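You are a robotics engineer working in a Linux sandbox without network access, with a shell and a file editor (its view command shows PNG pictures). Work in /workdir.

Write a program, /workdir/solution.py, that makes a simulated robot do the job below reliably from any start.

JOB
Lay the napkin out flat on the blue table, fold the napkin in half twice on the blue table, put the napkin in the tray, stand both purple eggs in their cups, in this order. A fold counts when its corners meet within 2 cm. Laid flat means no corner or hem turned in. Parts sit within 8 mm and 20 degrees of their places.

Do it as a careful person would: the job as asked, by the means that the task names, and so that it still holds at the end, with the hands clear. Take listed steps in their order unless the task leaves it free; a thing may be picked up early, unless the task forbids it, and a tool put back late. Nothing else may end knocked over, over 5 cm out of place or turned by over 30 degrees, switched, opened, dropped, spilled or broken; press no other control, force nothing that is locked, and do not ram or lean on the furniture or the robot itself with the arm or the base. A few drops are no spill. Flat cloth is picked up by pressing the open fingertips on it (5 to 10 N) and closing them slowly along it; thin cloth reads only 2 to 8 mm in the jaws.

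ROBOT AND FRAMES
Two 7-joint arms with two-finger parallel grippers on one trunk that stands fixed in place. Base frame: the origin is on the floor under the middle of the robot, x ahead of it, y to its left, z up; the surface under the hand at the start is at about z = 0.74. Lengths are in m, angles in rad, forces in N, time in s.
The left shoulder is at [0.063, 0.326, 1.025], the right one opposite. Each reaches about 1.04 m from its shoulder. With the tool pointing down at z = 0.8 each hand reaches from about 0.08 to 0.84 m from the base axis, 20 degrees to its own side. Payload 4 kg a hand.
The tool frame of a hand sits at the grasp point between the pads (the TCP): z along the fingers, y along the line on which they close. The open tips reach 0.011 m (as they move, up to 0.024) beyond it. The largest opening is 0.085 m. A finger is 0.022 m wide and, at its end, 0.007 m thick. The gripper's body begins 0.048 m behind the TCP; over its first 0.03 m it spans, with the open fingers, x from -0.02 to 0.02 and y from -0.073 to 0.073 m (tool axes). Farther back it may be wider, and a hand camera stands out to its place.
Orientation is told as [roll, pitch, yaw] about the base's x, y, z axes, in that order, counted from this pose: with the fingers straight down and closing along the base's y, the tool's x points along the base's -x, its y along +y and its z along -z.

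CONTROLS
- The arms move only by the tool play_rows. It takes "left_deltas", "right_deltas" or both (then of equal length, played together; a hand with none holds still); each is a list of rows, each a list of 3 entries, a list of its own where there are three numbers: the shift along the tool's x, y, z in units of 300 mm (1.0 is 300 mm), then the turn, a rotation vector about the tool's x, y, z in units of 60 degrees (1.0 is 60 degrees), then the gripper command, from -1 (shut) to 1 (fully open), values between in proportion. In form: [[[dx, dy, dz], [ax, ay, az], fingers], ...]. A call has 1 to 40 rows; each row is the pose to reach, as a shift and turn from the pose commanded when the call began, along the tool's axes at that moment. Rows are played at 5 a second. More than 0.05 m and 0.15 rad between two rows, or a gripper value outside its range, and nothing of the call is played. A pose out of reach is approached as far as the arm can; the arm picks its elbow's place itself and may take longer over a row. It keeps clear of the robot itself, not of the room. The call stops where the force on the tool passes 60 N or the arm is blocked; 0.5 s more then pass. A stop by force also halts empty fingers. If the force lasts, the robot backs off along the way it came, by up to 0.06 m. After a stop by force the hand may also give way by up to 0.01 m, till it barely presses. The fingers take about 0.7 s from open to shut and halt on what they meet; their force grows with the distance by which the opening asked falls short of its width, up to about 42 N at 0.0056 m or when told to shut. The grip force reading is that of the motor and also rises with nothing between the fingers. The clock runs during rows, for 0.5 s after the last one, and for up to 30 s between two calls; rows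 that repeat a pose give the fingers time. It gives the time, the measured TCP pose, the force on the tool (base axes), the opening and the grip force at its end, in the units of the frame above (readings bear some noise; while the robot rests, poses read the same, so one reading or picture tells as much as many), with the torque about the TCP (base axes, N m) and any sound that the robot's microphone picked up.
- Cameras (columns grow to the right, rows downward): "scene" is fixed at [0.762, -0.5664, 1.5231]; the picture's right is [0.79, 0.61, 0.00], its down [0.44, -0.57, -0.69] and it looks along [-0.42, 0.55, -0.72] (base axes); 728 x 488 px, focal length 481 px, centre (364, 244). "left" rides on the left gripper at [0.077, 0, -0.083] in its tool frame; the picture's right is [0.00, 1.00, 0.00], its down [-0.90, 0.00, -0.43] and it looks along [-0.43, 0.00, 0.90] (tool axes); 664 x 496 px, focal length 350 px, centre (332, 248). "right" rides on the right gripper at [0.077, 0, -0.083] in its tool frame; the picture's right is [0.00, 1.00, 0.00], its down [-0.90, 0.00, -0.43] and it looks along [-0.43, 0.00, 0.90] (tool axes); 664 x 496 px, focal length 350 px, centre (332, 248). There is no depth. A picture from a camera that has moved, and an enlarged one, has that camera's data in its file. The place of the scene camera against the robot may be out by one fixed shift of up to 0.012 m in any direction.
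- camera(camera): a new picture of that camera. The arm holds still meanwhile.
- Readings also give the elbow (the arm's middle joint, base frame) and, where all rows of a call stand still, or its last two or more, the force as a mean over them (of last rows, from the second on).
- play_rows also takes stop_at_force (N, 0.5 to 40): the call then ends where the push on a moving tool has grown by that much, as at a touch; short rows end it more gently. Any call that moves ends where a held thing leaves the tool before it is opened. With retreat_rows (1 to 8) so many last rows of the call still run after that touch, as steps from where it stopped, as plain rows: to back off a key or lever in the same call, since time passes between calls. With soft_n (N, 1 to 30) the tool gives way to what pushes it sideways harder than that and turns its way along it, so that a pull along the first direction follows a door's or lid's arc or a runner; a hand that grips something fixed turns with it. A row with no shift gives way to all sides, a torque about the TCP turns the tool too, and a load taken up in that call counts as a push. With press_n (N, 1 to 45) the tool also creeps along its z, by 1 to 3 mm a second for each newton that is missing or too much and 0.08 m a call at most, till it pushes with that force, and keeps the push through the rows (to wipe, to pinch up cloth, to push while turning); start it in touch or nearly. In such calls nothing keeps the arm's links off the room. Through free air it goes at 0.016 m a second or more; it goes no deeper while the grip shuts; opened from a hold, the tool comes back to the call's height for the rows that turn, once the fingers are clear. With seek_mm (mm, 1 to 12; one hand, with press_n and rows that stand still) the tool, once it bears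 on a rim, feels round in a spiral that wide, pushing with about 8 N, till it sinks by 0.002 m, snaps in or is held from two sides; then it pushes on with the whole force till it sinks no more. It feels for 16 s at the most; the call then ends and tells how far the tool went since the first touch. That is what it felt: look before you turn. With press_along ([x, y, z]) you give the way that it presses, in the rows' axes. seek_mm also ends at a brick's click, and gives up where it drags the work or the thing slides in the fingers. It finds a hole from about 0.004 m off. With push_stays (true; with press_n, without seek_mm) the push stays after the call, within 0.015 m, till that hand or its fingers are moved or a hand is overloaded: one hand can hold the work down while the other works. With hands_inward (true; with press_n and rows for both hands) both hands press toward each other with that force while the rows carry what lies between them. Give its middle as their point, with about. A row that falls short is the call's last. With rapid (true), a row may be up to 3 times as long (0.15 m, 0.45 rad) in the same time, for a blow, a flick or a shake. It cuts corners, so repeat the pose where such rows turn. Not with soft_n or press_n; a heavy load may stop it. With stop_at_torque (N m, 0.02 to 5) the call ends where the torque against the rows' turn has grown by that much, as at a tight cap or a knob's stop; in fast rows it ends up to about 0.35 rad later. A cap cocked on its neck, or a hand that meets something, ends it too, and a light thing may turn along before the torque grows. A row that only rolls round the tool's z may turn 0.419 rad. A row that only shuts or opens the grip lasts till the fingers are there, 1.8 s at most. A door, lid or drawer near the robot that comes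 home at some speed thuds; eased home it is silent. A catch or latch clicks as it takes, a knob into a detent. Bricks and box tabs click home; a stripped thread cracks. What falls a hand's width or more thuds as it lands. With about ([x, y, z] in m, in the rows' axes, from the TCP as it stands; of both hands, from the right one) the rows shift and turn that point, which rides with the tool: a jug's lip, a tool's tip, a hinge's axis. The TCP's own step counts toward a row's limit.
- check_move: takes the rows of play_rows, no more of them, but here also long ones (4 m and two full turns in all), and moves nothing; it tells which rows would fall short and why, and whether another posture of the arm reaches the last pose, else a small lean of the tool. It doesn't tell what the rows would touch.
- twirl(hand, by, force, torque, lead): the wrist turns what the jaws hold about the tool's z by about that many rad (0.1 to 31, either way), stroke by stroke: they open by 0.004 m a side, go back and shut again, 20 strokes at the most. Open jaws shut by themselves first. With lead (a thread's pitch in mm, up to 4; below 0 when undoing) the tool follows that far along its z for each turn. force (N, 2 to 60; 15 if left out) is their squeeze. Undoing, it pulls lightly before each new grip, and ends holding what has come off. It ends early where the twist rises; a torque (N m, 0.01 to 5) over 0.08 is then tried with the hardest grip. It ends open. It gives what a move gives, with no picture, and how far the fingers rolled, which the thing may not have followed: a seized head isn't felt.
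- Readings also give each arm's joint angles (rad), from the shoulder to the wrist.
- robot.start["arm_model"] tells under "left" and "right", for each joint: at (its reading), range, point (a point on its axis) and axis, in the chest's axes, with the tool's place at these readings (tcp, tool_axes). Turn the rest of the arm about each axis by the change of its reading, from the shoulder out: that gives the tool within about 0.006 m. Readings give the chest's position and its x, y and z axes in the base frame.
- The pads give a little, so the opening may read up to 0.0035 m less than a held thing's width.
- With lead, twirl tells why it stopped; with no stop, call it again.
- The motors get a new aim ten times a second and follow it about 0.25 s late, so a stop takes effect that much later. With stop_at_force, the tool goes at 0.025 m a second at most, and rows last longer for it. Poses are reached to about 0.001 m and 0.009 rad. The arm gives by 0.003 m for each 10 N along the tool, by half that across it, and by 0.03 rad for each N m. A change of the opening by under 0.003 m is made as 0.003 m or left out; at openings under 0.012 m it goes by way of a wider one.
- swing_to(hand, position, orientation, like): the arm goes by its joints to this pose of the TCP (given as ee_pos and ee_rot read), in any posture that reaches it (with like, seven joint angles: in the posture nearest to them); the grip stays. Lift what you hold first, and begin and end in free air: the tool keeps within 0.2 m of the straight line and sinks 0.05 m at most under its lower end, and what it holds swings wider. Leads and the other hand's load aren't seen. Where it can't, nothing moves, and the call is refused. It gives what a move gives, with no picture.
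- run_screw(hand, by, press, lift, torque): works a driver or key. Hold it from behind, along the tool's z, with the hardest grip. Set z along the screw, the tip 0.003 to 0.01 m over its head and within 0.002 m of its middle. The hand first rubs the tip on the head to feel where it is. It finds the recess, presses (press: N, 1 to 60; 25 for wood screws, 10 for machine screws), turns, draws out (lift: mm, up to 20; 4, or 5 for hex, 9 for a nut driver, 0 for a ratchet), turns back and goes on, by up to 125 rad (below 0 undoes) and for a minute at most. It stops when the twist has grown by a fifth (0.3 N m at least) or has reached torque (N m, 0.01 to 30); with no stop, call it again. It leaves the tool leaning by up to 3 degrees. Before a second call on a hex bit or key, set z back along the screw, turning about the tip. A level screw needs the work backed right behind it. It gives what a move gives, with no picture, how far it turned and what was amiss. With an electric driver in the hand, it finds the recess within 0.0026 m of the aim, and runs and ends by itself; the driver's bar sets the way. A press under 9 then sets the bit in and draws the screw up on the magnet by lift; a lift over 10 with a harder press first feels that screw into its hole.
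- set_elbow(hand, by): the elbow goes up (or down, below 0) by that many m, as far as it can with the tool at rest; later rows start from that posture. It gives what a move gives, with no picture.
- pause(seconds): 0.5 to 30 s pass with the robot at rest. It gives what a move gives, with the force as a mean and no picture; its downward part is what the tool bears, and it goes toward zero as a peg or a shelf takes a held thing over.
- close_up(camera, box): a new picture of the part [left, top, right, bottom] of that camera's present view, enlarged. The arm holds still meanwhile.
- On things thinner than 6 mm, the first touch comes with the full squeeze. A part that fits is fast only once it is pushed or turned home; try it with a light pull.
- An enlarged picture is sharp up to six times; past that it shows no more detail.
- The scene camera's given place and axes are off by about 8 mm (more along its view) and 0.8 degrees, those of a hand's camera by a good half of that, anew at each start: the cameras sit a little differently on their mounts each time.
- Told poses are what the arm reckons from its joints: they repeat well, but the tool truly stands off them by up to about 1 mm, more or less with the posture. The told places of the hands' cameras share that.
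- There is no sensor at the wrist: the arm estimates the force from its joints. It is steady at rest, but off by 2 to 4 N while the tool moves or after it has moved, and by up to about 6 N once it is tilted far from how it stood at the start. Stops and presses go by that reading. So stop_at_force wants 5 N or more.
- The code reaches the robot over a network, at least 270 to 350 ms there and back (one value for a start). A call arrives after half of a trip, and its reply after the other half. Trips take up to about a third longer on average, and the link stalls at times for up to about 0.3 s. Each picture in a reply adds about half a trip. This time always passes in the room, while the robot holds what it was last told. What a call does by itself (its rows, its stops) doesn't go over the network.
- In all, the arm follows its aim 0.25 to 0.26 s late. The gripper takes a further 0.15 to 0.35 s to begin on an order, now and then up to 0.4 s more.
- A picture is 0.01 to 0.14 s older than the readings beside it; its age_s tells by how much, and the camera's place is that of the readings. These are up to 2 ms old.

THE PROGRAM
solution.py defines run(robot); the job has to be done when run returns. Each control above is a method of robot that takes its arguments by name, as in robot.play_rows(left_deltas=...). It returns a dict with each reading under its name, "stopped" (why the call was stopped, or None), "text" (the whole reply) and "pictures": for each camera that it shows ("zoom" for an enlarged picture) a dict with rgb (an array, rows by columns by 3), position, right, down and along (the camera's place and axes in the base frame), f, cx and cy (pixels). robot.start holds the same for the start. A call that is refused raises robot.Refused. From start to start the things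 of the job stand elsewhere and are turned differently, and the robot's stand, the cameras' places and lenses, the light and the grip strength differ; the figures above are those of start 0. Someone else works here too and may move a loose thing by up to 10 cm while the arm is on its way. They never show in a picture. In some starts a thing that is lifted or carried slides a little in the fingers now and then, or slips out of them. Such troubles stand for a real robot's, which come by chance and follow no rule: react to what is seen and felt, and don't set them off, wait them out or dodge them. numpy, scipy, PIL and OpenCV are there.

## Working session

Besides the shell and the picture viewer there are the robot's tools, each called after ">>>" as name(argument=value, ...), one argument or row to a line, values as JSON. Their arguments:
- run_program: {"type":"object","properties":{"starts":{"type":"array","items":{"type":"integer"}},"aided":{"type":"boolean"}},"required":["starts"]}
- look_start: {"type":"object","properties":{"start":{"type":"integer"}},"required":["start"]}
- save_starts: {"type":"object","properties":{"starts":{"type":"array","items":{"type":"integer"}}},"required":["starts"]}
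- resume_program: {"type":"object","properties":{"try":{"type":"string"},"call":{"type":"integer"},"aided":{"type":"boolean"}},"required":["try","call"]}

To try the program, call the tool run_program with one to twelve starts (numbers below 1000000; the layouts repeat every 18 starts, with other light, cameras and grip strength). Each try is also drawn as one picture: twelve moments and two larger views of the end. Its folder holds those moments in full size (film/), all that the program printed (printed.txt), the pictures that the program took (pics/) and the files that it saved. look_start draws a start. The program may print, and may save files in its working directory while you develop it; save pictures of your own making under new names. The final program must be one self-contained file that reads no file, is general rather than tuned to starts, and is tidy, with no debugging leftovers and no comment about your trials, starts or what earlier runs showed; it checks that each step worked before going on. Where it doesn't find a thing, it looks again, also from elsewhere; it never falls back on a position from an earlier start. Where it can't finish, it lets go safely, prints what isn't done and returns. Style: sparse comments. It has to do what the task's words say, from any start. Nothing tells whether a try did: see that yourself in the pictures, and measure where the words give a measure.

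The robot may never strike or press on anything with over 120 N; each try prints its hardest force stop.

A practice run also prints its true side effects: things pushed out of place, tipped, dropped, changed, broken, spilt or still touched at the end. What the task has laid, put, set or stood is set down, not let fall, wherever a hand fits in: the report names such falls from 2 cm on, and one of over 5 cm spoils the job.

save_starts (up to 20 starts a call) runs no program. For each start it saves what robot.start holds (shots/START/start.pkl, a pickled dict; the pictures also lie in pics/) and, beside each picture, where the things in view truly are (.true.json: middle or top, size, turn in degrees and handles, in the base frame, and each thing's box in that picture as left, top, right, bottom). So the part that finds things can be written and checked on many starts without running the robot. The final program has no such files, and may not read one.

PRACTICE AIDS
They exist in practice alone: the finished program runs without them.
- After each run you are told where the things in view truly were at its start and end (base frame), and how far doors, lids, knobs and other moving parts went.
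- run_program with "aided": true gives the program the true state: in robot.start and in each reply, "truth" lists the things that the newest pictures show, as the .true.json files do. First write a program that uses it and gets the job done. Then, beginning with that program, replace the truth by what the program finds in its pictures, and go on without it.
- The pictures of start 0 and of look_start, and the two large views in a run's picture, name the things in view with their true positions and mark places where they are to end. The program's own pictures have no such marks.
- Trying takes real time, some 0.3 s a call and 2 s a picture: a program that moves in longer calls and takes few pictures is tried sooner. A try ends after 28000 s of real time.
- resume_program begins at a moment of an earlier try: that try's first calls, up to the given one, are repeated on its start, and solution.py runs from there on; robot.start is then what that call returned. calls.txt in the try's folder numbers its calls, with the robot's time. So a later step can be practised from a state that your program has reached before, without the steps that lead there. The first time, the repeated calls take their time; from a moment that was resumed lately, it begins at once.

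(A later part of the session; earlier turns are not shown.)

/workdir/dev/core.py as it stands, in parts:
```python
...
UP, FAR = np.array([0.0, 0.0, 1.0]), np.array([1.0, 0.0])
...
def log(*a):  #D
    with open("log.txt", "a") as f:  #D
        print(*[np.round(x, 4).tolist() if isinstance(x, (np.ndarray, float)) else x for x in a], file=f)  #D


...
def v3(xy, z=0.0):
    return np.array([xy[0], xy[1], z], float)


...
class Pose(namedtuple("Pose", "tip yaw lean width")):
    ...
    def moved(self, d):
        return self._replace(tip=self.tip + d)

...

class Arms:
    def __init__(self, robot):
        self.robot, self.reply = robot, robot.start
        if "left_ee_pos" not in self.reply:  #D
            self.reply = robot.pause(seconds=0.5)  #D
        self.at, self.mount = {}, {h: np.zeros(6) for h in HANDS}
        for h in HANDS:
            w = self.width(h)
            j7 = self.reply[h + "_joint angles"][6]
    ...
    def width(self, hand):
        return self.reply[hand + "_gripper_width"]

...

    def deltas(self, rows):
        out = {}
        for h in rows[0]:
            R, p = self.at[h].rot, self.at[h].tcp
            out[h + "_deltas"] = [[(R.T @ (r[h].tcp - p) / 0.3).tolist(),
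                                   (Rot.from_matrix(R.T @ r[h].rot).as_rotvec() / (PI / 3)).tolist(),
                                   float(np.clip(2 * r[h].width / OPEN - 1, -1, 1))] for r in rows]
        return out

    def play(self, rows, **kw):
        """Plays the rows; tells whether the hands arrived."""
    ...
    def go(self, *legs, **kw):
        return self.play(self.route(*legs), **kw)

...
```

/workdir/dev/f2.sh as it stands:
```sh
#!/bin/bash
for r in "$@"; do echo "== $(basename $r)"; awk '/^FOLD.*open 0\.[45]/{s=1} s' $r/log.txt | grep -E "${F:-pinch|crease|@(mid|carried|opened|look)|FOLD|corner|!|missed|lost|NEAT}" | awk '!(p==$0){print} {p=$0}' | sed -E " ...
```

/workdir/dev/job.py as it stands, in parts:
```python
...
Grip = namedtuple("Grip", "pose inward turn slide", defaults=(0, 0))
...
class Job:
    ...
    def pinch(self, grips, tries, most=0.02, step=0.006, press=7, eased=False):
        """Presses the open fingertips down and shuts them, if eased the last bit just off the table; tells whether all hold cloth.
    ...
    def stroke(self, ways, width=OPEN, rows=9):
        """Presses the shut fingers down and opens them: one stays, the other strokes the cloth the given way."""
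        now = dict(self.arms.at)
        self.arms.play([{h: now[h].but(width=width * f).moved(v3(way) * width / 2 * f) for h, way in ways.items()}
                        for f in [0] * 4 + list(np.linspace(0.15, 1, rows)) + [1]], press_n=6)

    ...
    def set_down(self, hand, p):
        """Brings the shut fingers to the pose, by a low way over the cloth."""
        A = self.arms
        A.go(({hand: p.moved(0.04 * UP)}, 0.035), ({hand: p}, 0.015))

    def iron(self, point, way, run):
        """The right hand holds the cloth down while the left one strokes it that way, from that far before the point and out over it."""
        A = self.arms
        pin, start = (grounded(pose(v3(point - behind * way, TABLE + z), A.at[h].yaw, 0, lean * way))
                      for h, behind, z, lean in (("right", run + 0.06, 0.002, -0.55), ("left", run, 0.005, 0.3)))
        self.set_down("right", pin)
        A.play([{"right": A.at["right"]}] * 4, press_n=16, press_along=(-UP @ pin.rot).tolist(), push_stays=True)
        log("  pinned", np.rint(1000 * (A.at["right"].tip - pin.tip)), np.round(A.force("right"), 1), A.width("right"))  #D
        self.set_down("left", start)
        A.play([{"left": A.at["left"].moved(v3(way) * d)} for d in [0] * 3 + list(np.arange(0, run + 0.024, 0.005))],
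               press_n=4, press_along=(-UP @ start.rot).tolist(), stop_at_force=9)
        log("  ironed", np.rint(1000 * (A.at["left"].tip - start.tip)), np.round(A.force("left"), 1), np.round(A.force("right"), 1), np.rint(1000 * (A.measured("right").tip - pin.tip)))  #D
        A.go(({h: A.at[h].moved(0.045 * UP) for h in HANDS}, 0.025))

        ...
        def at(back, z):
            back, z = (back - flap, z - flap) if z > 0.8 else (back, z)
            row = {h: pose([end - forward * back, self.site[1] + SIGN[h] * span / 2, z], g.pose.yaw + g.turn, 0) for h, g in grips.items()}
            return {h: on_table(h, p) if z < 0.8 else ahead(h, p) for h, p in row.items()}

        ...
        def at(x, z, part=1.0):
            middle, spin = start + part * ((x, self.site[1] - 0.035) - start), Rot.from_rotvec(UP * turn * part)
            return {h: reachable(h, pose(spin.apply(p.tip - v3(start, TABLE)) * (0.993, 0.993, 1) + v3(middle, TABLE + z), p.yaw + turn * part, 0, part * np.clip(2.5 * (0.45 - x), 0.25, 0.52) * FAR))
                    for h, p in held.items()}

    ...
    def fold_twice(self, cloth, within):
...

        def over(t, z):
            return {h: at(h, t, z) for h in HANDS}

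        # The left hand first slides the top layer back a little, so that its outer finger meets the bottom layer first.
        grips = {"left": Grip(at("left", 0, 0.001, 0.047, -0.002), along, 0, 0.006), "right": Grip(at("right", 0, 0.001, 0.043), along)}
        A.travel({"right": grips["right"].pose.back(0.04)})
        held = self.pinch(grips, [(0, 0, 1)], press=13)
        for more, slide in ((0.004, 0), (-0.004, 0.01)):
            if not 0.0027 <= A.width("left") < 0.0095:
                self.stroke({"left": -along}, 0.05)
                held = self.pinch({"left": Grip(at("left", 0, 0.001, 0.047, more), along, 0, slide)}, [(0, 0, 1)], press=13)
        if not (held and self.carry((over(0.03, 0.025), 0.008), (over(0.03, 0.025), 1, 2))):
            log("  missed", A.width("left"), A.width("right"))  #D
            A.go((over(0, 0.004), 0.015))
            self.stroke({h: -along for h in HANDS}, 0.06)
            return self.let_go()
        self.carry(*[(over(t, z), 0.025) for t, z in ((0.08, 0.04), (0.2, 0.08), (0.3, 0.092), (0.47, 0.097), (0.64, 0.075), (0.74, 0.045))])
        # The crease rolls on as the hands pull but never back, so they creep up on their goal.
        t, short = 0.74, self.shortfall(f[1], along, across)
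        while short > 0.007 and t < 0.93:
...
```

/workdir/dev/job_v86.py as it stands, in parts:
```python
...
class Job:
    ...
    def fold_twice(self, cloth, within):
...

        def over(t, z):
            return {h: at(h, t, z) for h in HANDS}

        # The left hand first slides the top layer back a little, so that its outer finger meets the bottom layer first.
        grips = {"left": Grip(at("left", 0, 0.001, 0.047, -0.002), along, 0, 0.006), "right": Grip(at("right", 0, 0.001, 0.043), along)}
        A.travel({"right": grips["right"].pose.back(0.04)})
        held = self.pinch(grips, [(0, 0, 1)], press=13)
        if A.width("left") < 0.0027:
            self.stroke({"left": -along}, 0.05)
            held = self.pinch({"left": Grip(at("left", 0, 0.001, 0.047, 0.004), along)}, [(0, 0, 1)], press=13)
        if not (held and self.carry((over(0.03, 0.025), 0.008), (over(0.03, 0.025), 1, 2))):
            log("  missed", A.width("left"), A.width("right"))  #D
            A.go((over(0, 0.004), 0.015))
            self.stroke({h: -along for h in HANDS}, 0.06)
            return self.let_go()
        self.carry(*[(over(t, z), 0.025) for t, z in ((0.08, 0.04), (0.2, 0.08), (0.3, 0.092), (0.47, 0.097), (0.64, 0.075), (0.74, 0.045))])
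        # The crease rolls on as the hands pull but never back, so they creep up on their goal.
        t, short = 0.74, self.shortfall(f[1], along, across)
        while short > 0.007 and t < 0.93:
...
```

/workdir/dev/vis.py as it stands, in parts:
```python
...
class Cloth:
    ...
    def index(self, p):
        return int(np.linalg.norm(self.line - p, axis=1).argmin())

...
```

>>> run_program(
  starts=[18,19,20,21,25,27,28,31,36,37,39,26],
  aided=true,
)

```text
start 18: the program ran to its end; ended at 193 s after 72 calls; force stops 0; side effects: none; picture: runs/087_start18/film.png
truly, at the start (base frame, m): napkin middle [0.569, 0.157, 0.756], its own corners [[0.532, 0.148, 0.741], [0.465, 0.186, 0.754], [0.565, 0.277, 0.741], [0.7, 0.075, 0.741]], 31% lying open; blue table top [0.597, 0.298, 0.74], turned 90.0 degrees; breakfast tray top [0.452, -0.18, 0.745], turned -90.0 degrees; purple egg middle [0.382, -0.395, 0.775], turned 90.0 degrees; purple egg middle [0.45, -0.395, 0.775], turned 90.0 degrees; double egg cup middle [0.575, -0.18, 0.76], turned 90.0 degrees; tray middle [0.452, -0.18, 0.75], turned -90.0 degrees; drying stand middle [0.416, -0.395, 0.747], turned 180.0 degrees; green iced cake middle [0.417, 0.5, 0.752], turned -175.0 degrees
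truly, at the end (base frame, m): napkin middle [0.385, 0.28, 0.744], its own corners [[0.298, 0.378, 0.749], [0.305, 0.364, 0.741], [0.302, 0.361, 0.741], [0.44, 0.336, 0.745]], 25% lying open; blue table top [0.597, 0.298, 0.74], turned 90.0 degrees; breakfast tray top [0.452, -0.18, 0.745], turned -90.0 degrees; purple egg middle [0.382, -0.395, 0.775], turned 90.0 degrees; purple egg middle [0.45, -0.395, 0.775], turned 90.0 degrees; tray middle [0.452, -0.18, 0.75], turned -90.0 degrees; double egg cup middle [0.575, -0.18, 0.76], turned 90.0 degrees; drying stand middle [0.416, -0.395, 0.747], turned 180.0 degrees
truly, parts that move: pink cake box right back ear turns from 90 (shut) to 0 (open) degrees: 0 at the start, 0 to 0 on the way, 0 at the end; pink cake box right side turns from 90 (shut) to 0 (open) degrees: 0 at the start, 0 to 0 on the way, 0 at the end; pink cake box right lid wing turns from 90 (shut) to 0 (open) degrees: 0 at the start, 0 to 0 on the way, 0 at the end; pink cake box right front ear turns from 90 (shut) to 0 (open) degrees: -0 at the start, -0 to -0 on the way, -0 at the end

start 19: the program ran to its end; ended at 198 s after 69 calls; force stops 0; side effects: none; picture: runs/087_start19/film.png
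truly, at the start (base frame, m): napkin middle [0.592, 0.152, 0.757], its own corners [[0.576, 0.114, 0.741], [0.488, 0.175, 0.751], [0.522, 0.257, 0.741], [0.732, 0.102, 0.741]], 31% lying open; blue table top [0.597, 0.248, 0.74], turned 90.0 degrees; breakfast tray top [0.452, -0.23, 0.745], turned -90.0 degrees; purple egg middle [0.346, -0.41, 0.761], turned 173.0 degrees; purple egg middle [0.666, -0.392, 0.761], turned 59.0 degrees; tray middle [0.452, -0.23, 0.75], turned -90.0 degrees; double egg cup middle [0.575, -0.23, 0.76], turned 90.0 degrees; drying stand middle [0.487, -0.415, 0.747], turned -180.0 degrees
truly, at the end (base frame, m): napkin middle [0.508, 0.162, 0.741], its own corners [[0.338, -0.022, 0.742], [0.327, 0.331, 0.741], [0.653, 0.342, 0.741], [0.683, 0.004, 0.741]], 95% lying open; blue table top [0.597, 0.248, 0.74], turned 90.0 degrees; breakfast tray top [0.452, -0.23, 0.745], turned -90.0 degrees; purple egg middle [0.346, -0.41, 0.761], turned 173.0 degrees; purple egg middle [0.666, -0.392, 0.761], turned 59.0 degrees; tray middle [0.452, -0.23, 0.75], turned -90.0 degrees; double egg cup middle [0.575, -0.23, 0.76], turned 90.0 degrees; drying stand middle [0.487, -0.415, 0.747], turned -180.0 degrees
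truly, parts that move: pink cake box right side turns from 90 (shut) to 0 (open) degrees: 0 at the start, 0 to 0 on the way, 0 at the end; pink cake box right back ear turns from 90 (shut) to 0 (open) degrees: 0 at the start, 0 to 0 on the way, 0 at the end; pink cake box right front ear turns from 90 (shut) to 0 (open) degrees: -0 at the start, -0 to -0 on the way, -0 at the end; pink cake box right lid wing turns from 90 (shut) to 0 (open) degrees: 0 at the start, 0 to 0 on the way, 0 at the end; pink cake box lid turns from 90 (shut) to 0 (open) degrees: -0 at the start, -0 to -0 on the way, -0 at the end; pink cake box lid flap turns from 90 (shut) to 0 (open) degrees: 0 at the start, 0 to 0 on the way, 0 at the end

start 20: the program ran to its end; ended at 249 s after 92 calls; force stops 0; side effects: none; picture: runs/087_start20/film.png
truly, at the start (base frame, m): napkin middle [0.42, 0.152, 0.759], its own corners [[0.364, 0.134, 0.741], [0.317, 0.146, 0.758], [0.375, 0.243, 0.741], [0.597, 0.137, 0.741]], 29% lying open; blue table top [0.547, 0.248, 0.74], turned 90.0 degrees; breakfast tray top [0.402, -0.23, 0.745], turned -90.0 degrees; purple egg middle [0.417, -0.407, 0.775], turned 88.0 degrees; purple egg middle [0.484, -0.41, 0.775], turned 88.0 degrees; double egg cup middle [0.525, -0.23, 0.76], turned 90.0 degrees; tray middle [0.402, -0.23, 0.75], turned -90.0 degrees; drying stand middle [0.451, -0.408, 0.747], turned 178.0 degrees; green iced cake middle [0.367, 0.45, 0.752], turned -175.0 degrees
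truly, at the end (base frame, m): napkin middle [0.381, 0.224, 0.743], its own corners [[0.283, 0.293, 0.75], [0.287, 0.291, 0.742], [0.286, 0.296, 0.741], [0.291, 0.284, 0.757]], 25% lying open; blue table top [0.547, 0.248, 0.74], turned 90.0 degrees; breakfast tray top [0.402, -0.23, 0.745], turned -90.0 degrees; purple egg middle [0.417, -0.407, 0.775], turned 88.0 degrees; purple egg middle [0.484, -0.41, 0.775], turned 88.0 degrees; tray middle [0.402, -0.23, 0.75], turned -90.0 degrees; double egg cup middle [0.525, -0.23, 0.76], turned 90.0 degrees; drying stand middle [0.451, -0.408, 0.747], turned 178.0 degrees
truly, parts that move: pink cake box right back ear turns from 90 (shut) to 0 (open) degrees: 0 at the start, 0 to 0 on the way, 0 at the end; pink cake box right side turns from 90 (shut) to 0 (open) degrees: 0 at the start, 0 to 0 on the way, 0 at the end; pink cake box right front ear turns from 90 (shut) to 0 (open) degrees: -0 at the start, -0 to -0 on the way, -0 at the end; pink cake box right lid wing turns from 90 (shut) to 0 (open) degrees: 0 at the start, 0 to 0 on the way, 0 at the end; pink cake box back wall turns from 90 (shut) to 0 (open) degrees: -0 at the start, -0 to -0 on the way, -0 at the end; pink cake box front wall turns from 90 (shut) to 0 (open) degrees: -0 at the start, -0 to -0 on the way, -0 at the end; pink cake box wall top turns from 90 (shut) to 0 (open) degrees: -0 at the start, -0 to -0 on the way, -0 at the end; pink cake box lid flap turns from 90 (shut) to 0 (open) degrees: 0 at the start, 0 to 0 on the way, 0 at the end

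start 21: the program ran to its end; ended at 268 s after 99 calls; force stops 0; side effects: none; picture: runs/087_start21/film.png
truly, at the start (base frame, m): napkin middle [0.646, 0.212, 0.756], its own corners [[0.609, 0.199, 0.741], [0.552, 0.261, 0.751], [0.631, 0.322, 0.741], [0.769, 0.108, 0.742]], 32% lying open; blue table top [0.697, 0.348, 0.74], turned 90.0 degrees; breakfast tray top [0.552, -0.13, 0.745], turned -90.0 degrees; purple egg middle [0.442, -0.31, 0.761], turned -150.0 degrees; purple egg middle [0.77, -0.295, 0.761], turned 133.0 degrees; green iced cake middle [0.517, 0.55, 0.752], turned -175.0 degrees; drying stand middle [0.587, -0.315, 0.747], turned -180.0 degrees; tray middle [0.552, -0.13, 0.75], turned -90.0 degrees
truly, at the end (base frame, m): napkin middle [0.478, 0.312, 0.743], its own corners [[0.397, 0.397, 0.742], [0.383, 0.387, 0.742], [0.383, 0.39, 0.741], [0.403, 0.399, 0.751]], 26% lying open; blue table top [0.697, 0.348, 0.74], turned 90.0 degrees; breakfast tray top [0.552, -0.13, 0.745], turned -90.0 degrees; purple egg middle [0.442, -0.31, 0.761], turned -150.0 degrees; purple egg middle [0.77, -0.295, 0.761], turned 133.0 degrees; tray middle [0.552, -0.13, 0.75], turned -90.0 degrees; drying stand middle [0.587, -0.315, 0.747], turned -180.0 degrees; double egg cup middle [0.675, -0.13, 0.76], turned 90.0 degrees
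truly, parts that move: pink cake box right back ear turns from 90 (shut) to 0 (open) degrees: 0 at the start, 0 to 0 on the way, 0 at the end; pink cake box right side turns from 90 (shut) to 0 (open) degrees: 0 at the start, 0 to 0 on the way, 0 at the end; pink cake box right lid wing turns from 90 (shut) to 0 (open) degrees: 0 at the start, 0 to 0 on the way, 0 at the end; pink cake box right front ear turns from 90 (shut) to 0 (open) degrees: -0 at the start, -0 to -0 on the way, -0 at the end; pink cake box back wall turns from 90 (shut) to 0 (open) degrees: -0 at the start, -0 to -0 on the way, -0 at the end; pink cake box lid turns from 90 (shut) to 0 (open) degrees: -0 at the start, -0 to -0 on the way, -0 at the end; pink cake box front wall turns from 90 (shut) to 0 (open) degrees: -0 at the start, -0 to -0 on the way, -0 at the end; pink cake box lid flap turns from 90 (shut) to 0 (open) degrees: 0 at the start, 0 to 0 on the way, 0 at the end

start 25: the program ran to its end; ended at 236 s after 87 calls; force stops 0; side effects: none; picture: runs/087_start25/film.png
truly, at the start (base frame, m): napkin middle [0.612, 0.094, 0.756], its own corners [[0.587, 0.067, 0.741], [0.505, 0.114, 0.745], [0.572, 0.199, 0.743], [0.76, 0.044, 0.741]], 32% lying open; blue table top [0.647, 0.248, 0.74], turned 90.0 degrees; breakfast tray top [0.502, -0.23, 0.745], turned -90.0 degrees; purple egg middle [0.47, -0.421, 0.761], turned -141.0 degrees; purple egg middle [0.656, -0.428, 0.775], turned 85.0 degrees; tray middle [0.502, -0.23, 0.75], turned -90.0 degrees; double egg cup middle [0.625, -0.23, 0.76], turned 90.0 degrees; drying stand middle [0.622, -0.425, 0.747], turned 175.0 degrees; green iced cake middle [0.467, 0.45, 0.752], turned -175.0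 degrees
truly, at the end (base frame, m): napkin middle [0.44, 0.216, 0.743], its own corners [[0.345, 0.291, 0.741], [0.345, 0.281, 0.742], [0.344, 0.286, 0.741], [0.353, 0.284, 0.745]], 26% lying open; blue table top [0.647, 0.248, 0.74], turned 90.0 degrees; breakfast tray top [0.502, -0.23, 0.745], turned -90.0 degrees; purple egg middle [0.47, -0.421, 0.761], turned -141.0 degrees; purple egg middle [0.656, -0.428, 0.775], turned 85.0 degrees; tray middle [0.502, -0.23, 0.75], turned -90.0 degrees; double egg cup middle [0.625, -0.23, 0.76], turned 90.0 degrees; drying stand middle [0.622, -0.425, 0.747], turned 175.0 degrees
truly, parts that move: pink cake box right front ear turns from 90 (shut) to 0 (open) degrees: -0 at the start, -0 to -0 on the way, -0 at the end; pink cake box right side turns from 90 (shut) to 0 (open) degrees: 0 at the start, 0 to 0 on the way, 0 at the end; pink cake box right back ear turns from 90 (shut) to 0 (open) degrees: 0 at the start, 0 to 0 on the way, 0 at the end; pink cake box right lid wing turns from 90 (shut) to 0 (open) degrees: 0 at the start, 0 to 0 on the way, 0 at the end; pink cake box back wall turns from 90 (shut) to 0 (open) degrees: -0 at the start, -0 to -0 on the way, -0 at the end; pink cake box lid turns from 90 (shut) to 0 (open) degrees: -0 at the start, -0 to -0 on the way, -0 at the end; pink cake box front wall turns from 90 (shut) to 0 (open) degrees: -0 at the start, -0 to -0 on the way, -0 at the end; pink cake box lid flap turns from 90 (shut) to 0 (open) degrees: 0 at the start, 0 to 0 on the way, 0 at the end

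start 27: the program ran to its end; ended at 231 s after 81 calls; force stops 0; side effects: none; picture: runs/087_start27/film.png
truly, at the start (base frame, m): napkin middle [0.484, 0.236, 0.755], its own corners [[0.448, 0.221, 0.741], [0.393, 0.289, 0.745], [0.506, 0.329, 0.741], [0.594, 0.114, 0.741]], 32% lying open; blue table top [0.547, 0.398, 0.74], turned 90.0 degrees; breakfast tray top [0.402, -0.08, 0.745], turned -90.0 degrees; purple egg middle [0.264, -0.277, 0.761], turned 26.0 degrees; purple egg middle [0.595, -0.292, 0.761], turned 42.0 degrees; double egg cup middle [0.525, -0.08, 0.76], turned 90.0 degrees; tray middle [0.402, -0.08, 0.75], turned -90.0 degrees; green iced cake middle [0.367, 0.6, 0.752], turned -175.0 degrees; drying stand middle [0.437, -0.265, 0.747], turned -180.0 degrees; pink cake box right back ear middle [0.488, 0.692, 0.741], turned to 0.0 degrees (shut 90.0, open 0.0); pink cake box right lid wing middle [0.574, 0.702, 0.741], turned to 0.0 degrees (shut 90.0, open 0.0); pink cake box right side middle [0.4, 0.692, 0.741], turned to 0.0 degrees (shut 90.0, open 0.0); pink cake box right front ear middle [0.31, 0.692, 0.741], turned to -0.0 degrees (shut 90.0, open 0.0); pink cake box lid middle [0.572, 0.8, 0.741], turned to -0.0 degrees (shut 90.0, open 0.0); pink cake box back wall middle [0.489, 0.8, 0.741], turned to -0.0 degrees (shut 90.0, open 0.0); pink cake box lid flap middle [0.65, 0.8, 0.741], turned to 0.0 degrees (shut 90.0, open 0.0)
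truly, at the end (base frame, m): napkin middle [0.386, 0.381, 0.745], its own corners [[0.322, 0.511, 0.741], [0.302, 0.458, 0.743], [0.3, 0.454, 0.741], [0.418, 0.36, 0.743]], 27% lying open; blue table top [0.547, 0.398, 0.74], turned 90.0 degrees; breakfast tray top [0.402, -0.08, 0.745], turned -90.0 degrees; purple egg middle [0.264, -0.277, 0.761], turned 26.0 degrees; purple egg middle [0.595, -0.292, 0.761], turned 42.0 degrees; tray middle [0.402, -0.08, 0.75], turned -90.0 degrees; double egg cup middle [0.525, -0.08, 0.76], turned 90.0 degrees; drying stand middle [0.437, -0.265, 0.747], turned -180.0 degrees
truly, parts that move: pink cake box right back ear turns from 90 (shut) to 0 (open) degrees: 0 at the start, 0 to 0 on the way, 0 at the end; pink cake box right lid wing turns from 90 (shut) to 0 (open) degrees: 0 at the start, 0 to 0 on the way, 0 at the end; pink cake box right side turns from 90 (shut) to 0 (open) degrees: 0 at the start, 0 to 0 on the way, 0 at the end; pink cake box right front ear turns from 90 (shut) to 0 (open) degrees: -0 at the start, -0 to -0 on the way, -0 at the end; pink cake box lid turns from 90 (shut) to 0 (open) degrees: -0 at the start, -0 to -0 on the way, -0 at the end; pink cake box back wall turns from 90 (shut) to 0 (open) degrees: -0 at the start, -0 to -0 on the way, -0 at the end; pink cake box lid flap turns from 90 (shut) to 0 (open) degrees: 0 at the start, 0 to 0 on the way, 0 at the end; pink cake box front wall turns from 90 (shut) to 0 (open) degrees: -0 at the start, -0 to -0 on the way, -0 at the end

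start 28: the program ran to its end; ended at 250 s after 94 calls; force stops 0; side effects: none; picture: runs/087_start28/film.png
truly, at the start (base frame, m): napkin middle [0.544, 0.262, 0.756], its own corners [[0.505, 0.252, 0.741], [0.444, 0.294, 0.748], [0.549, 0.363, 0.741], [0.69, 0.18, 0.743]], 33% lying open; blue table top [0.547, 0.348, 0.74], turned 90.0 degrees; breakfast tray top [0.402, -0.13, 0.745], turned -90.0 degrees; purple egg middle [0.353, -0.31, 0.775], turned 70.0 degrees; purple egg middle [0.65, -0.268, 0.761], turned 25.0 degrees; double egg cup middle [0.525, -0.13, 0.76], turned 90.0 degrees; tray middle [0.402, -0.13, 0.75], turned -90.0 degrees; drying stand middle [0.384, -0.322, 0.747], turned 160.0 degrees; green iced cake middle [0.367, 0.55, 0.752], turned -175.0 degrees
truly, at the end (base frame, m): napkin middle [0.377, 0.319, 0.743], its own corners [[0.297, 0.411, 0.741], [0.294, 0.397, 0.741], [0.296, 0.396, 0.741], [0.289, 0.397, 0.754]], 26% lying open; blue table top [0.547, 0.348, 0.74], turned 90.0 degrees; breakfast tray top [0.402, -0.13, 0.745], turned -90.0 degrees; purple egg middle [0.353, -0.31, 0.775], turned 70.0 degrees; purple egg middle [0.65, -0.268, 0.761], turned 25.0 degrees; tray middle [0.402, -0.13, 0.75], turned -90.0 degrees; double egg cup middle [0.525, -0.13, 0.76], turned 90.0 degrees; drying stand middle [0.384, -0.322, 0.747], turned 160.0 degrees
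truly, parts that move: pink cake box right back ear turns from 90 (shut) to 0 (open) degrees: 0 at the start, 0 to 0 on the way, 0 at the end; pink cake box right lid wing turns from 90 (shut) to 0 (open) degrees: 0 at the start, 0 to 0 on the way, 0 at the end; pink cake box right side turns from 90 (shut) to 0 (open) degrees: 0 at the start, 0 to 0 on the way, 0 at the end; pink cake box right front ear turns from 90 (shut) to 0 (open) degrees: -0 at the start, -0 to -0 on the way, -0 at the end; pink cake box lid turns from 90 (shut) to 0 (open) degrees: -0 at the start, -0 to -0 on the way, -0 at the end; pink cake box back wall turns from 90 (shut) to 0 (open) degrees: -0 at the start, -0 to -0 on the way, -0 at the end; pink cake box lid flap turns from 90 (shut) to 0 (open) degrees: 0 at the start, 0 to 0 on the way, 0 at the end; pink cake box front wall turns from 90 (shut) to 0 (open) degrees: -0 at the start, -0 to -0 on the way, -0 at the end

start 31: the program ran to its end; ended at 310 s after 116 calls; force stops 0; side effects: none; picture: runs/087_start31/film.png
truly, at the start (base frame, m): napkin middle [0.632, 0.196, 0.759], its own corners [[0.617, 0.163, 0.74], [0.539, 0.171, 0.757], [0.574, 0.299, 0.741], [0.742, 0.216, 0.741]], 29% lying open; blue table top [0.647, 0.298, 0.74], turned 90.0 degrees; breakfast tray top [0.502, -0.18, 0.745], turned -90.0 degrees; purple egg middle [0.402, -0.371, 0.761], turned -127.0 degrees; purple egg middle [0.586, -0.405, 0.775], turned 89.0 degrees; tray middle [0.502, -0.18, 0.75], turned -90.0 degrees; double egg cup middle [0.625, -0.18, 0.76], turned 90.0 degrees; drying stand middle [0.552, -0.405, 0.747], turned 179.0 degrees; green iced cake middle [0.467, 0.5, 0.752], turned -175.0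 degrees
truly, at the end (base frame, m): napkin middle [0.434, 0.264, 0.743], its own corners [[0.356, 0.259, 0.744], [0.341, 0.339, 0.745], [0.344, 0.346, 0.741], [0.343, 0.343, 0.741]], 26% lying open; blue table top [0.647, 0.298, 0.74], turned 90.0 degrees; breakfast tray top [0.502, -0.18, 0.745], turned -90.0 degrees; purple egg middle [0.402, -0.371, 0.761], turned -127.0 degrees; purple egg middle [0.586, -0.405, 0.775], turned 89.0 degrees; tray middle [0.502, -0.18, 0.75], turned -90.0 degrees; double egg cup middle [0.625, -0.18, 0.76], turned 90.0 degrees; drying stand middle [0.552, -0.405, 0.747], turned 179.0 degrees
truly, parts that move: pink cake box right side turns from 90 (shut) to 0 (open) degrees: 0 at the start, 0 to 0 on the way, 0 at the end; pink cake box right back ear turns from 90 (shut) to 0 (open) degrees: 0 at the start, 0 to 0 on the way, 0 at the end; pink cake box right front ear turns from 90 (shut) to 0 (open) degrees: -0 at the start, -0 to -0 on the way, -0 at the end; pink cake box right lid wing turns from 90 (shut) to 0 (open) degrees: 0 at the start, 0 to 0 on the way, 0 at the end; pink cake box front wall turns from 90 (shut) to 0 (open) degrees: -0 at the start, -0 to -0 on the way, -0 at the end; pink cake box wall top turns from 90 (shut) to 0 (open) degrees: -0 at the start, -0 to -0 on the way, -0 at the end; pink cake box inner wall turns from 90 (shut) to 0 (open) degrees: 0 at the start, 0 to 0 on the way, 0 at the end

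start 36: the program ran to its end; ended at 272 s after 98 calls; force stops 0; side effects: none; picture: runs/087_start36/film.png
truly, at the start (base frame, m): napkin middle [0.569, 0.157, 0.756], its own corners [[0.532, 0.149, 0.741], [0.465, 0.186, 0.754], [0.565, 0.277, 0.741], [0.7, 0.075, 0.741]], 31% lying open; blue table top [0.597, 0.298, 0.74], turned 90.0 degrees; breakfast tray top [0.452, -0.18, 0.745], turned -90.0 degrees; purple egg middle [0.382, -0.395, 0.775], turned 90.0 degrees; purple egg middle [0.45, -0.395, 0.775], turned 90.0 degrees; double egg cup middle [0.575, -0.18, 0.76], turned 90.0 degrees; tray middle [0.452, -0.18, 0.75], turned -90.0 degrees; drying stand middle [0.416, -0.395, 0.747], turned 180.0 degrees; green iced cake middle [0.417, 0.5, 0.752], turned -175.0 degrees
truly, at the end (base frame, m): napkin middle [0.38, 0.262, 0.742], its own corners [[0.292, 0.34, 0.752], [0.3, 0.35, 0.741], [0.301, 0.347, 0.744], [0.294, 0.346, 0.749]], 26% lying open; blue table top [0.597, 0.298, 0.74], turned 90.0 degrees; breakfast tray top [0.452, -0.18, 0.745], turned -90.0 degrees; purple egg middle [0.382, -0.395, 0.775], turned 90.0 degrees; purple egg middle [0.45, -0.395, 0.775], turned 90.0 degrees; tray middle [0.452, -0.18, 0.75], turned -90.0 degrees; double egg cup middle [0.575, -0.18, 0.76], turned 90.0 degrees; drying stand middle [0.416, -0.395, 0.747], turned 180.0 degrees
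truly, parts that move: pink cake box right side turns from 90 (shut) to 0 (open) degrees: 0 at the start, 0 to 0 on the way, 0 at the end; pink cake box right back ear turns from 90 (shut) to 0 (open) degrees: 0 at the start, 0 to 0 on the way, 0 at the end; pink cake box right lid wing turns from 90 (shut) to 0 (open) degrees: 0 at the start, 0 to 0 on the way, 0 at the end; pink cake box right front ear turns from 90 (shut) to 0 (open) degrees: -0 at the start, -0 to -0 on the way, -0 at the end; pink cake box back wall turns from 90 (shut) to 0 (open) degrees: -0 at the start, -0 to -0 on the way, -0 at the end; pink cake box lid turns from 90 (shut) to 0 (open) degrees: -0 at the start, -0 to -0 on the way, -0 at the end; pink cake box lid flap turns from 90 (shut) to 0 (open) degrees: 0 at the start, 0 to 0 on the way, 0 at the end; pink cake box left side turns from 90 (shut) to 0 (open) degrees: 0 at the start, 0 to 0 on the way, 0 at the end

start 37: the program ran to its end; ended at 217 s after 81 calls; force stops 0; side effects: none; picture: runs/087_start37/film.png
truly, at the start (base frame, m): napkin middle [0.592, 0.152, 0.757], its own corners [[0.576, 0.114, 0.741], [0.488, 0.175, 0.751], [0.522, 0.257, 0.741], [0.732, 0.102, 0.741]], 31% lying open; blue table top [0.597, 0.248, 0.74], turned 90.0 degrees; breakfast tray top [0.452, -0.23, 0.745], turned -90.0 degrees; purple egg middle [0.346, -0.41, 0.761], turned 173.0 degrees; purple egg middle [0.666, -0.392, 0.761], turned 59.0 degrees; drying stand middle [0.487, -0.415, 0.747], turned -180.0 degrees; green iced cake middle [0.417, 0.45, 0.752], turned -175.0 degrees
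truly, at the end (base frame, m): napkin middle [0.376, 0.215, 0.743], its own corners [[0.291, 0.294, 0.747], [0.291, 0.299, 0.743], [0.293, 0.301, 0.741], [0.292, 0.293, 0.751]], 25% lying open; blue table top [0.597, 0.248, 0.74], turned 90.0 degrees; breakfast tray top [0.452, -0.23, 0.745], turned -90.0 degrees; purple egg middle [0.346, -0.41, 0.761], turned 173.0 degrees; purple egg middle [0.666, -0.392, 0.761], turned 59.0 degrees; tray middle [0.452, -0.23, 0.75], turned -90.0 degrees; double egg cup middle [0.575, -0.23, 0.76], turned 90.0 degrees; drying stand middle [0.487, -0.415, 0.747], turned -180.0 degrees
truly, parts that move: pink cake box right side turns from 90 (shut) to 0 (open) degrees: 0 at the start, 0 to 0 on the way, 0 at the end; pink cake box right back ear turns from 90 (shut) to 0 (open) degrees: 0 at the start, 0 to 0 on the way, 0 at the end; pink cake box right front ear turns from 90 (shut) to 0 (open) degrees: -0 at the start, -0 to -0 on the way, -0 at the end; pink cake box right lid wing turns from 90 (shut) to 0 (open) degrees: 0 at the start, 0 to 0 on the way, 0 at the end; pink cake box back wall turns from 90 (shut) to 0 (open) degrees: -0 at the start, -0 to -0 on the way, -0 at the end; pink cake box lid turns from 90 (shut) to 0 (open) degrees: -0 at the start, -0 to -0 on the way, -0 at the end; pink cake box front wall turns from 90 (shut) to 0 (open) degrees: -0 at the start, -0 to -0 on the way, -0 at the end; pink cake box lid flap turns from 90 (shut) to 0 (open) degrees: 0 at the start, 0 to 0 on the way, 0 at the end

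start 39: the program ran to its end; ended at 315 s after 110 calls; force stops 0; side effects: none; picture: runs/087_start39/film.png
truly, at the start (base frame, m): napkin middle [0.646, 0.212, 0.756], its own corners [[0.609, 0.199, 0.741], [0.552, 0.261, 0.751], [0.631, 0.321, 0.741], [0.769, 0.108, 0.742]], 32% lying open; blue table top [0.697, 0.348, 0.74], turned 90.0 degrees; breakfast tray top [0.552, -0.13, 0.745], turned -90.0 degrees; purple egg middle [0.442, -0.31, 0.761], turned -150.0 degrees; purple egg middle [0.77, -0.296, 0.761], turned 133.0 degrees
truly, at the end (base frame, m): napkin middle [0.477, 0.319, 0.743], its own corners [[0.413, 0.419, 0.744], [0.404, 0.415, 0.743], [0.404, 0.415, 0.741], [0.399, 0.408, 0.751]], 26% lying open; blue table top [0.697, 0.348, 0.74], turned 90.0 degrees; breakfast tray top [0.552, -0.13, 0.745], turned -90.0 degrees; purple egg middle [0.442, -0.31, 0.761], turned -150.0 degrees; purple egg middle [0.77, -0.296, 0.761], turned 133.0 degrees; tray middle [0.552, -0.13, 0.75], turned -90.0 degrees; drying stand middle [0.587, -0.315, 0.747], turned -180.0 degrees; double egg cup middle [0.675, -0.13, 0.76], turned 90.0 degrees
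truly, parts that move: pink cake box right back ear turns from 90 (shut) to 0 (open) degrees: 0 at the start, 0 to 0 on the way, 0 at the end; pink cake box right side turns from 90 (shut) to 0 (open) degrees: 0 at the start, 0 to 0 on the way, 0 at the end; pink cake box right lid wing turns from 90 (shut) to 0 (open) degrees: 0 at the start, 0 to 0 on the way, 0 at the end; pink cake box right front ear turns from 90 (shut) to 0 (open) degrees: -0 at the start, -0 to -0 on the way, -0 at the end; pink cake box lid turns from 90 (shut) to 0 (open) degrees: -0 at the start, -0 to -0 on the way, -0 at the end; pink cake box lid flap turns from 90 (shut) to 0 (open) degrees: 0 at the start, 0 to 0 on the way, 0 at the end

start 26: the program ran to its end; ended at 215 s after 81 calls; force stops 0; side effects: none; picture: runs/087_start26/film.png
truly, at the start (base frame, m): napkin middle [0.644, 0.104, 0.758], its own corners [[0.614, 0.079, 0.741], [0.556, 0.111, 0.785], [0.623, 0.203, 0.741], [0.796, 0.065, 0.741]], 34% lying open; blue table top [0.647, 0.198, 0.74], turned 90.0 degrees; breakfast tray top [0.502, -0.28, 0.745], turned -90.0 degrees; purple egg middle [0.443, -0.467, 0.775], turned 90.0 degrees; purple egg middle [0.778, -0.415, 0.761], turned 90.0 degrees; green iced cake middle [0.467, 0.4, 0.752], turned -175.0 degrees; drying stand middle [0.477, -0.467, 0.747], turned -180.0 degrees
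truly, at the end (base frame, m): napkin middle [0.426, 0.167, 0.743], its own corners [[0.344, 0.256, 0.742], [0.347, 0.252, 0.742], [0.351, 0.26, 0.741], [0.34, 0.245, 0.751]], 26% lying open; blue table top [0.647, 0.198, 0.74], turned 90.0 degrees; breakfast tray top [0.502, -0.28, 0.745], turned -90.0 degrees; purple egg middle [0.443, -0.467, 0.775], turned 90.0 degrees; purple egg middle [0.778, -0.415, 0.761], turned 90.0 degrees; tray middle [0.502, -0.28, 0.75], turned -90.0 degrees; drying stand middle [0.477, -0.467, 0.747], turned -180.0 degrees; double egg cup middle [0.625, -0.28, 0.76], turned 90.0 degrees
truly, parts that move: pink cake box right front ear turns from 90 (shut) to 0 (open) degrees: -0 at the start, -0 to -0 on the way, -0 at the end; pink cake box right side turns from 90 (shut) to 0 (open) degrees: 0 at the start, 0 to 0 on the way, 0 at the end; pink cake box right back ear turns from 90 (shut) to 0 (open) degrees: 0 at the start, 0 to 0 on the way, 0 at the end; pink cake box right lid wing turns from 90 (shut) to 0 (open) degrees: 0 at the start, 0 to 0 on the way, 0 at the end; pink cake box back wall turns from 90 (shut) to 0 (open) degrees: -0 at the start, -0 to -0 on the way, -0 at the end; pink cake box lid turns from 90 (shut) to 0 (open) degrees: -0 at the start, -0 to -0 on the way, -0 at the end; pink cake box lid flap turns from 90 (shut) to 0 (open) degrees: 0 at the start, 0 to 0 on the way, 0 at the end; pink cake box front wall turns from 90 (shut) to 0 (open) degrees: -0 at the start, -0 to -0 on the way, -0 at the end
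```

```bash
cd /workdir; F='pinch|crease|^  t |@(look)|^FOLD|corner|!|missed|lost|ironed' dev/f2.sh runs/087* | sed -E 's/the commanded pose.*//; s/the force on the tool changed by as much as was asked/F/; s/ironed \[[-0-9]*,([-0-9]*),([-0-9]*)\] \[[-0-9.]*,([-0-9.]*),([-0-9.]*)\] \[[^]]*\] \[[-0-9]*,([-0-9]*),([-0-9]*)\]/iron \1 F\3 pin\5,\6/' | awk '{ if ($0 ~ /iron|  t |^   !/) printf " %s", $0; else printf "\n%s", $0 } END {print ""}' | sed 's/  */ /g'
```

```text
== 087_start18
FOLD 117.7 0.51 gap [5,6]
 corner 178 3 0.99 [4,-6]
 corner 180 3 0.99 [4,1]
 pinch 129.2 [(l 0.0035),(r 0.0029)] [13,16] crease 238 crease 186 crease 182 t 1.01 iron 103 F0.6 pin2,-4 ! 174.8 stopped in row 23 (left hand): F; iron 84 F-0.3 pin4,-4 ! 186.8 stopped in row 22 (left hand): F; iron 77 F1 pin3,-4 @look [17,4,8] [-25,-138,4] B[18,-6,-1]
FOLD 192.3 0.25 gap 148
 corner [179,183,179,171] 1 [0.88,0.88,0.05,0.39,0.42,0.95,0.99,0.92] [12,-1] 6.1
== 087_start19
== 087_start20
FOLD 182.1 0.51 gap [6,8]
 corner 179 4 0.99 [3,-7]
 corner 180 3 0.99 [4,1]
 pinch 193.3 [(l 0.0043),(r 0.0033)] [14,15] crease 191 crease 182 t 0.91 iron 114 F-3.5 pin3,-4 ! 232.8 stopped in row 15 (left hand): F; iron 43 F-1.8 pin5,-3 ! 243.1 stopped in row 15 (left hand): F; iron 43 F0.3 pin5,-2 @look [-3,3,9] [-12,-5,16] B[0,8,0]
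FOLD 248.5 0.25 gap 21
 corner [177,185,182,174] 4 [0.99,0.99,0.99,0.99,0.97,0.98,0.97,0.78] [9,-3] 1.1
== 087_start21
FOLD 174.3 0.5 gap [5,8]
 corner 179 3 0.95 [3,-4]
 corner 180 3 0.97 [4,0]
 pinch 185.8 [(l 0.002),(r 0.0024)] [13,14]
 pinch 195.2 [(l 0.0024)] [13]
 pinch 205.2 [(l 0.0104)] [13] crease 195 crease 189 crease 180 t 0.96 iron 114 F0.6 pin2,-4 ! 248.6 stopped in row 23 (left hand): F; iron 84 F-0.2 pin5,-4 iron 111 F-1.3 pin4,-4 @look [7,-14,1] [9,-20,10] B[-3,12,0]
FOLD 266.9 0.26 gap 25
 corner [179,189,181,180] 8 [0.99,0.99,0.98,0.98,0.98,0.97,0.96,0.95] [18,-1] 1.4
== 087_start25
FOLD 145.7 0.5 gap [5,7]
 corner 177 3 0.98 [2,-5]
 corner 179 2 0.99 [2,1]
 pinch 157.4 [(l 0.0024),(r 0.0028)] [13,14]
 pinch 166.4 [(l 0.002)] [12]
 pinch 176.3 [(l 0.0028)] [14] crease 200 crease 189 crease 183 t 1.01 ! 205.6 stopped in row 15 (left hand): F; iron 41 F-0.4 pin4,-4 iron 100 F-1.5 pin3,-4 ! 230 stopped in row 14 (left hand): F; iron 42 F0.8 pin2,-4 @look [5,-1,0] [-2,-9,4] B[-7,0,0]
FOLD 235.5 0.26 gap 11
 corner [177,179,181,177] 4 [0.98,0.99,0.98,0.97,0.98,0.99,0.98,0.91] [6,-9] -3.1
== 087_start26
FOLD 144.8 0.51 gap [10,11]
 corner 178 6 0.99 [3,-9]
 corner 178 3 0.98 [3,1]
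 pinch 155.5 [(l 0.0032),(r 0.0061)] [12,12] crease 203 crease 189 crease 183 t 1.01 ! 183.8 stopped in row 14 (left hand): F; iron 34 F-4.3 pin5,-3 ! 196 stopped in row 23 (left hand): F; iron 87 F-1.8 pin2,-3 iron 99 F-3.6 pin1,-3 @look [-4,7,1] [-15,11,10] B[16,-3,-1]
FOLD 214.4 0.26 gap 21
 corner [178,190,184,176] 9 [0.98,0.98,0.98,0.99,0.99,0.99,0.98,0.99] [2,-17] -7.2
== 087_start27
FOLD 151.9 0.5 gap [4,6]
 corner 178 3 0.98 [3,-0]
 corner 180 3 0.99 [4,0]
 pinch 164.2 [(l 0.0083),(r 0.002)] [13,15] crease 237 crease 198 crease 180 t 1.01 iron 102 F-1.7 pin4,-4 iron 100 F-2.3 pin4,-3 iron 99 F-0.1 pin4,-4 @look [57,-22,0] [-95,-117,2] B[14,-8,0]
FOLD 230.4 0.27 gap 179
== 087_start28
FOLD 174.9 0.51 gap [3,8]
 corner 178 3 0.97 [2,-1]
 corner 180 2 0.97 [3,-1]
 pinch 187.5 [(l 0.0043),(r 0.004)] [14,15] crease 203 crease 187 crease 182 t 1 iron 102 F-5.6 pin5,-4 ! 231.9 stopped in row 23 (left hand): F; iron 85 F-1.2 pin6,-4 iron 100 F-1.8 pin3,-3 @look [15,-1,0] [1,7,13] B[3,0,0]
FOLD 249.1 0.26 gap 21
 corner [181,187,186,178] 9 [0.99,0.99,0.99,0.99,0.99,0.98,0.96,0.98] [2,-11] 0.5
== 087_start31
FOLD 241.2 0.5 gap [4,4]
 corner 179 5 0.97 [4,-1]
 corner 179 3 0.98 [3,5]
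 pinch 251.9 [(l 0.0092),(r 0.0019)] [12,15] crease 207 crease 191 crease 181 t 1.01 ! 281.3 stopped in row 15 (left hand): F; iron 42 F-3.9 pin6,-4 ! 291.7 stopped in row 13 (left hand): F; iron 33 F-1.8 pin5,-4 iron 101 F-1.3 pin4,-3 @look [-7,3,4] [-87,-12,3] B[0,5,-3]
FOLD 309.8 0.26 gap 88
 corner [182,180,186,178] 3 [0.99,0.98,0.98,0.98,0.96,0.13,0.4,0.68] [9,-3] -1.3
== 087_start36
FOLD 194.5 0.5 gap [5,7]
 corner 180 4 0.98 [3,-2]
 corner 180 3 0.93 [4,3]
 pinch 206.8 [(l 0.004),(r 0.006)] [13,13] crease 209 crease 193 crease 181 t 1.01 iron 104 F-0.2 pin4,-4 iron 100 F0.9 pin2,-4 iron 100 F-0.1 pin3,-3 @look [-4,6,8] [-10,8,11] B[8,-4,0]
FOLD 271 0.26 gap 17
 corner [181,188,180,179] 4 [0.99,0.99,0.98,0.99,0.99,0.99,0.99,0.97] [1,-9] -3.6
== 087_start37
FOLD 147 0.5 gap [5,6]
 corner 178 8 0.98 [5,-7]
 corner 180 3 0.98 [4,0]
 pinch 158.6 [(l 0.0032),(r 0.0036)] [13,12] crease 196 crease 190 crease 183 t 0.99 ! 185.9 stopped in row 11 (left hand): F; iron 20 F1.3 pin5,-3 ! 197.5 stopped in row 19 (left hand): F; iron 66 F-0.1 pin2,-3 iron 100 F1 pin2,-2 @look [-7,2,6] [-8,1,10] B[11,4,0]
FOLD 216 0.25 gap 13
 corner [179,180,181,179] 5 [0.98,0.99,0.99,0.99,0.99,0.97,0.98,0.98] [2,-11] -7.9
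== 087_start39
FOLD 236.7 0.5 gap [4,6]
 corner 178 1 0.98 [2,-1]
 corner 179 3 0.99 [3,1]
 pinch 248 [(l 0.0023),(r 0.0039)] [13,13]
 pinch 257.4 [(l 0.0035)] [13] crease 180 t 0.77 ! 282.9 stopped in row 21 (left hand): F; iron 74 F-1.2 pin5,-4 iron 115 F-1.3 pin3,-3 iron 113 F-3.7 pin5,-4 @look [4,-9,3] [-7,5,10] B[23,-10,0]
FOLD 314.3 0.26 gap 19
 corner [171,181,187,176] 8 [0.99,0.99,0.99,0.98,0.99,0.99,0.97,0.94] [-4,-12] -3.1
```

```bash
cd /workdir/dev; python - <<'E'
j=open('job.py').read()
j=j.replace('''        for more, slide in ((0.004, 0), (-0.004, 0.01)):
            if not 0.0027 <= A.width("left") < 0.0095:
                self.stroke({"left": -along}, 0.05)
                held = self.pinch({"left": Grip(at("left", 0, 0.001, 0.047, more), along, 0, slide)}, [(0, 0, 1)], press=13)
''','''        if A.width("left") < 0.0027:
            self.stroke({"left": -along}, 0.05)
            held = self.pinch({"left": Grip(at("left", 0, 0.001, 0.047, 0.004), along)}, [(0, 0, 1)], press=13)
''')
i=j.index('        self.set_down("left", start)'); k=j.index('        log("  ironed"')
j=j[:i]+'''        for limit in (14, 20):
            self.set_down("left", start)
            rows = [{"left": A.at["left"].moved(v3(way) * d)} for d in [0] * 3 + list(np.arange(0, run + 0.024, 0.005))]
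            if A.play(rows, press_n=4, press_along=(-UP @ start.rot).tolist(), stop_at_force=limit) or limit == 20:
                break
            A.go(({"left": A.at["left"].moved(0.04 * UP)}, 0.02))
'''+j[k:]
open('job.py','w').write(j)
j=open('core.py').read()
print(j[j.index('class Arms'):j.index('    def deltas')])
E
cat m11.py; cat strip.py; cat head.py
```

```text
class Arms:
    def __init__(self, robot):
        self.robot, self.reply = robot, robot.start
        if "left_ee_pos" not in self.reply:  #D
            self.reply = robot.pause(seconds=0.5)  #D
        self.at, self.mount = {}, {h: np.zeros(6) for h in HANDS}
        for h in HANDS:
            w = self.width(h)
            j7 = self.reply[h + "_joint angles"][6]
            self.at[h] = pose([0, 0, 0], PI - j7 if h == "left" else PI + j7, 0 if w < 0.012 else min(w, OPEN))
            self.at[h] = self.measured(h)

    def width(self, hand):
        return self.reply[hand + "_gripper_width"]

    def force(self, hand):
        return np.array(self.reply.get(hand + "_mean force", self.reply[hand + "_wrist_force"]))

    def measured(self, hand):
        old, rot = self.at[hand], Rot.from_euler("xyz", self.reply[hand + "_ee_rot"]).as_matrix() @ FLIP
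        p = pose_of(self.reply[hand + "_ee_pos"] + TIP * rot[:, 2], rot, old.width)
        return p.but(yaw=old.yaw + wrap(p.yaw - old.yaw))




def main(robot):
    VAR.update(limit=300, accept=1, nudge=1, shots=1)
    Job.shake_out = Job.open_up = lambda *a: 1 / 0
    eggs = Job.stand_eggs

    def stand(J):
        if J.arms.reply["time"] < 400:
            eggs(J)
            log("DONE", J.arms.reply["time"])

    Job.stand_eggs = stand
    real_run(robot)
import re,sys
src="".join(open('/workdir/dev/'+f).read() for f in ('head.py','core.py','vis.py','egg.py','job.py','job2.py','fin.py'))
src="".join(l for l in src.splitlines(True) if not l.rstrip().endswith('#D'))
src=re.sub(r'\n{4,}','\n\n\n',src).strip()+"\n"
open(sys.argv[1],'w').write(src)
"""Lays a napkin flat, folds it twice, puts it in the tray and stands two eggs in their cups."""
```

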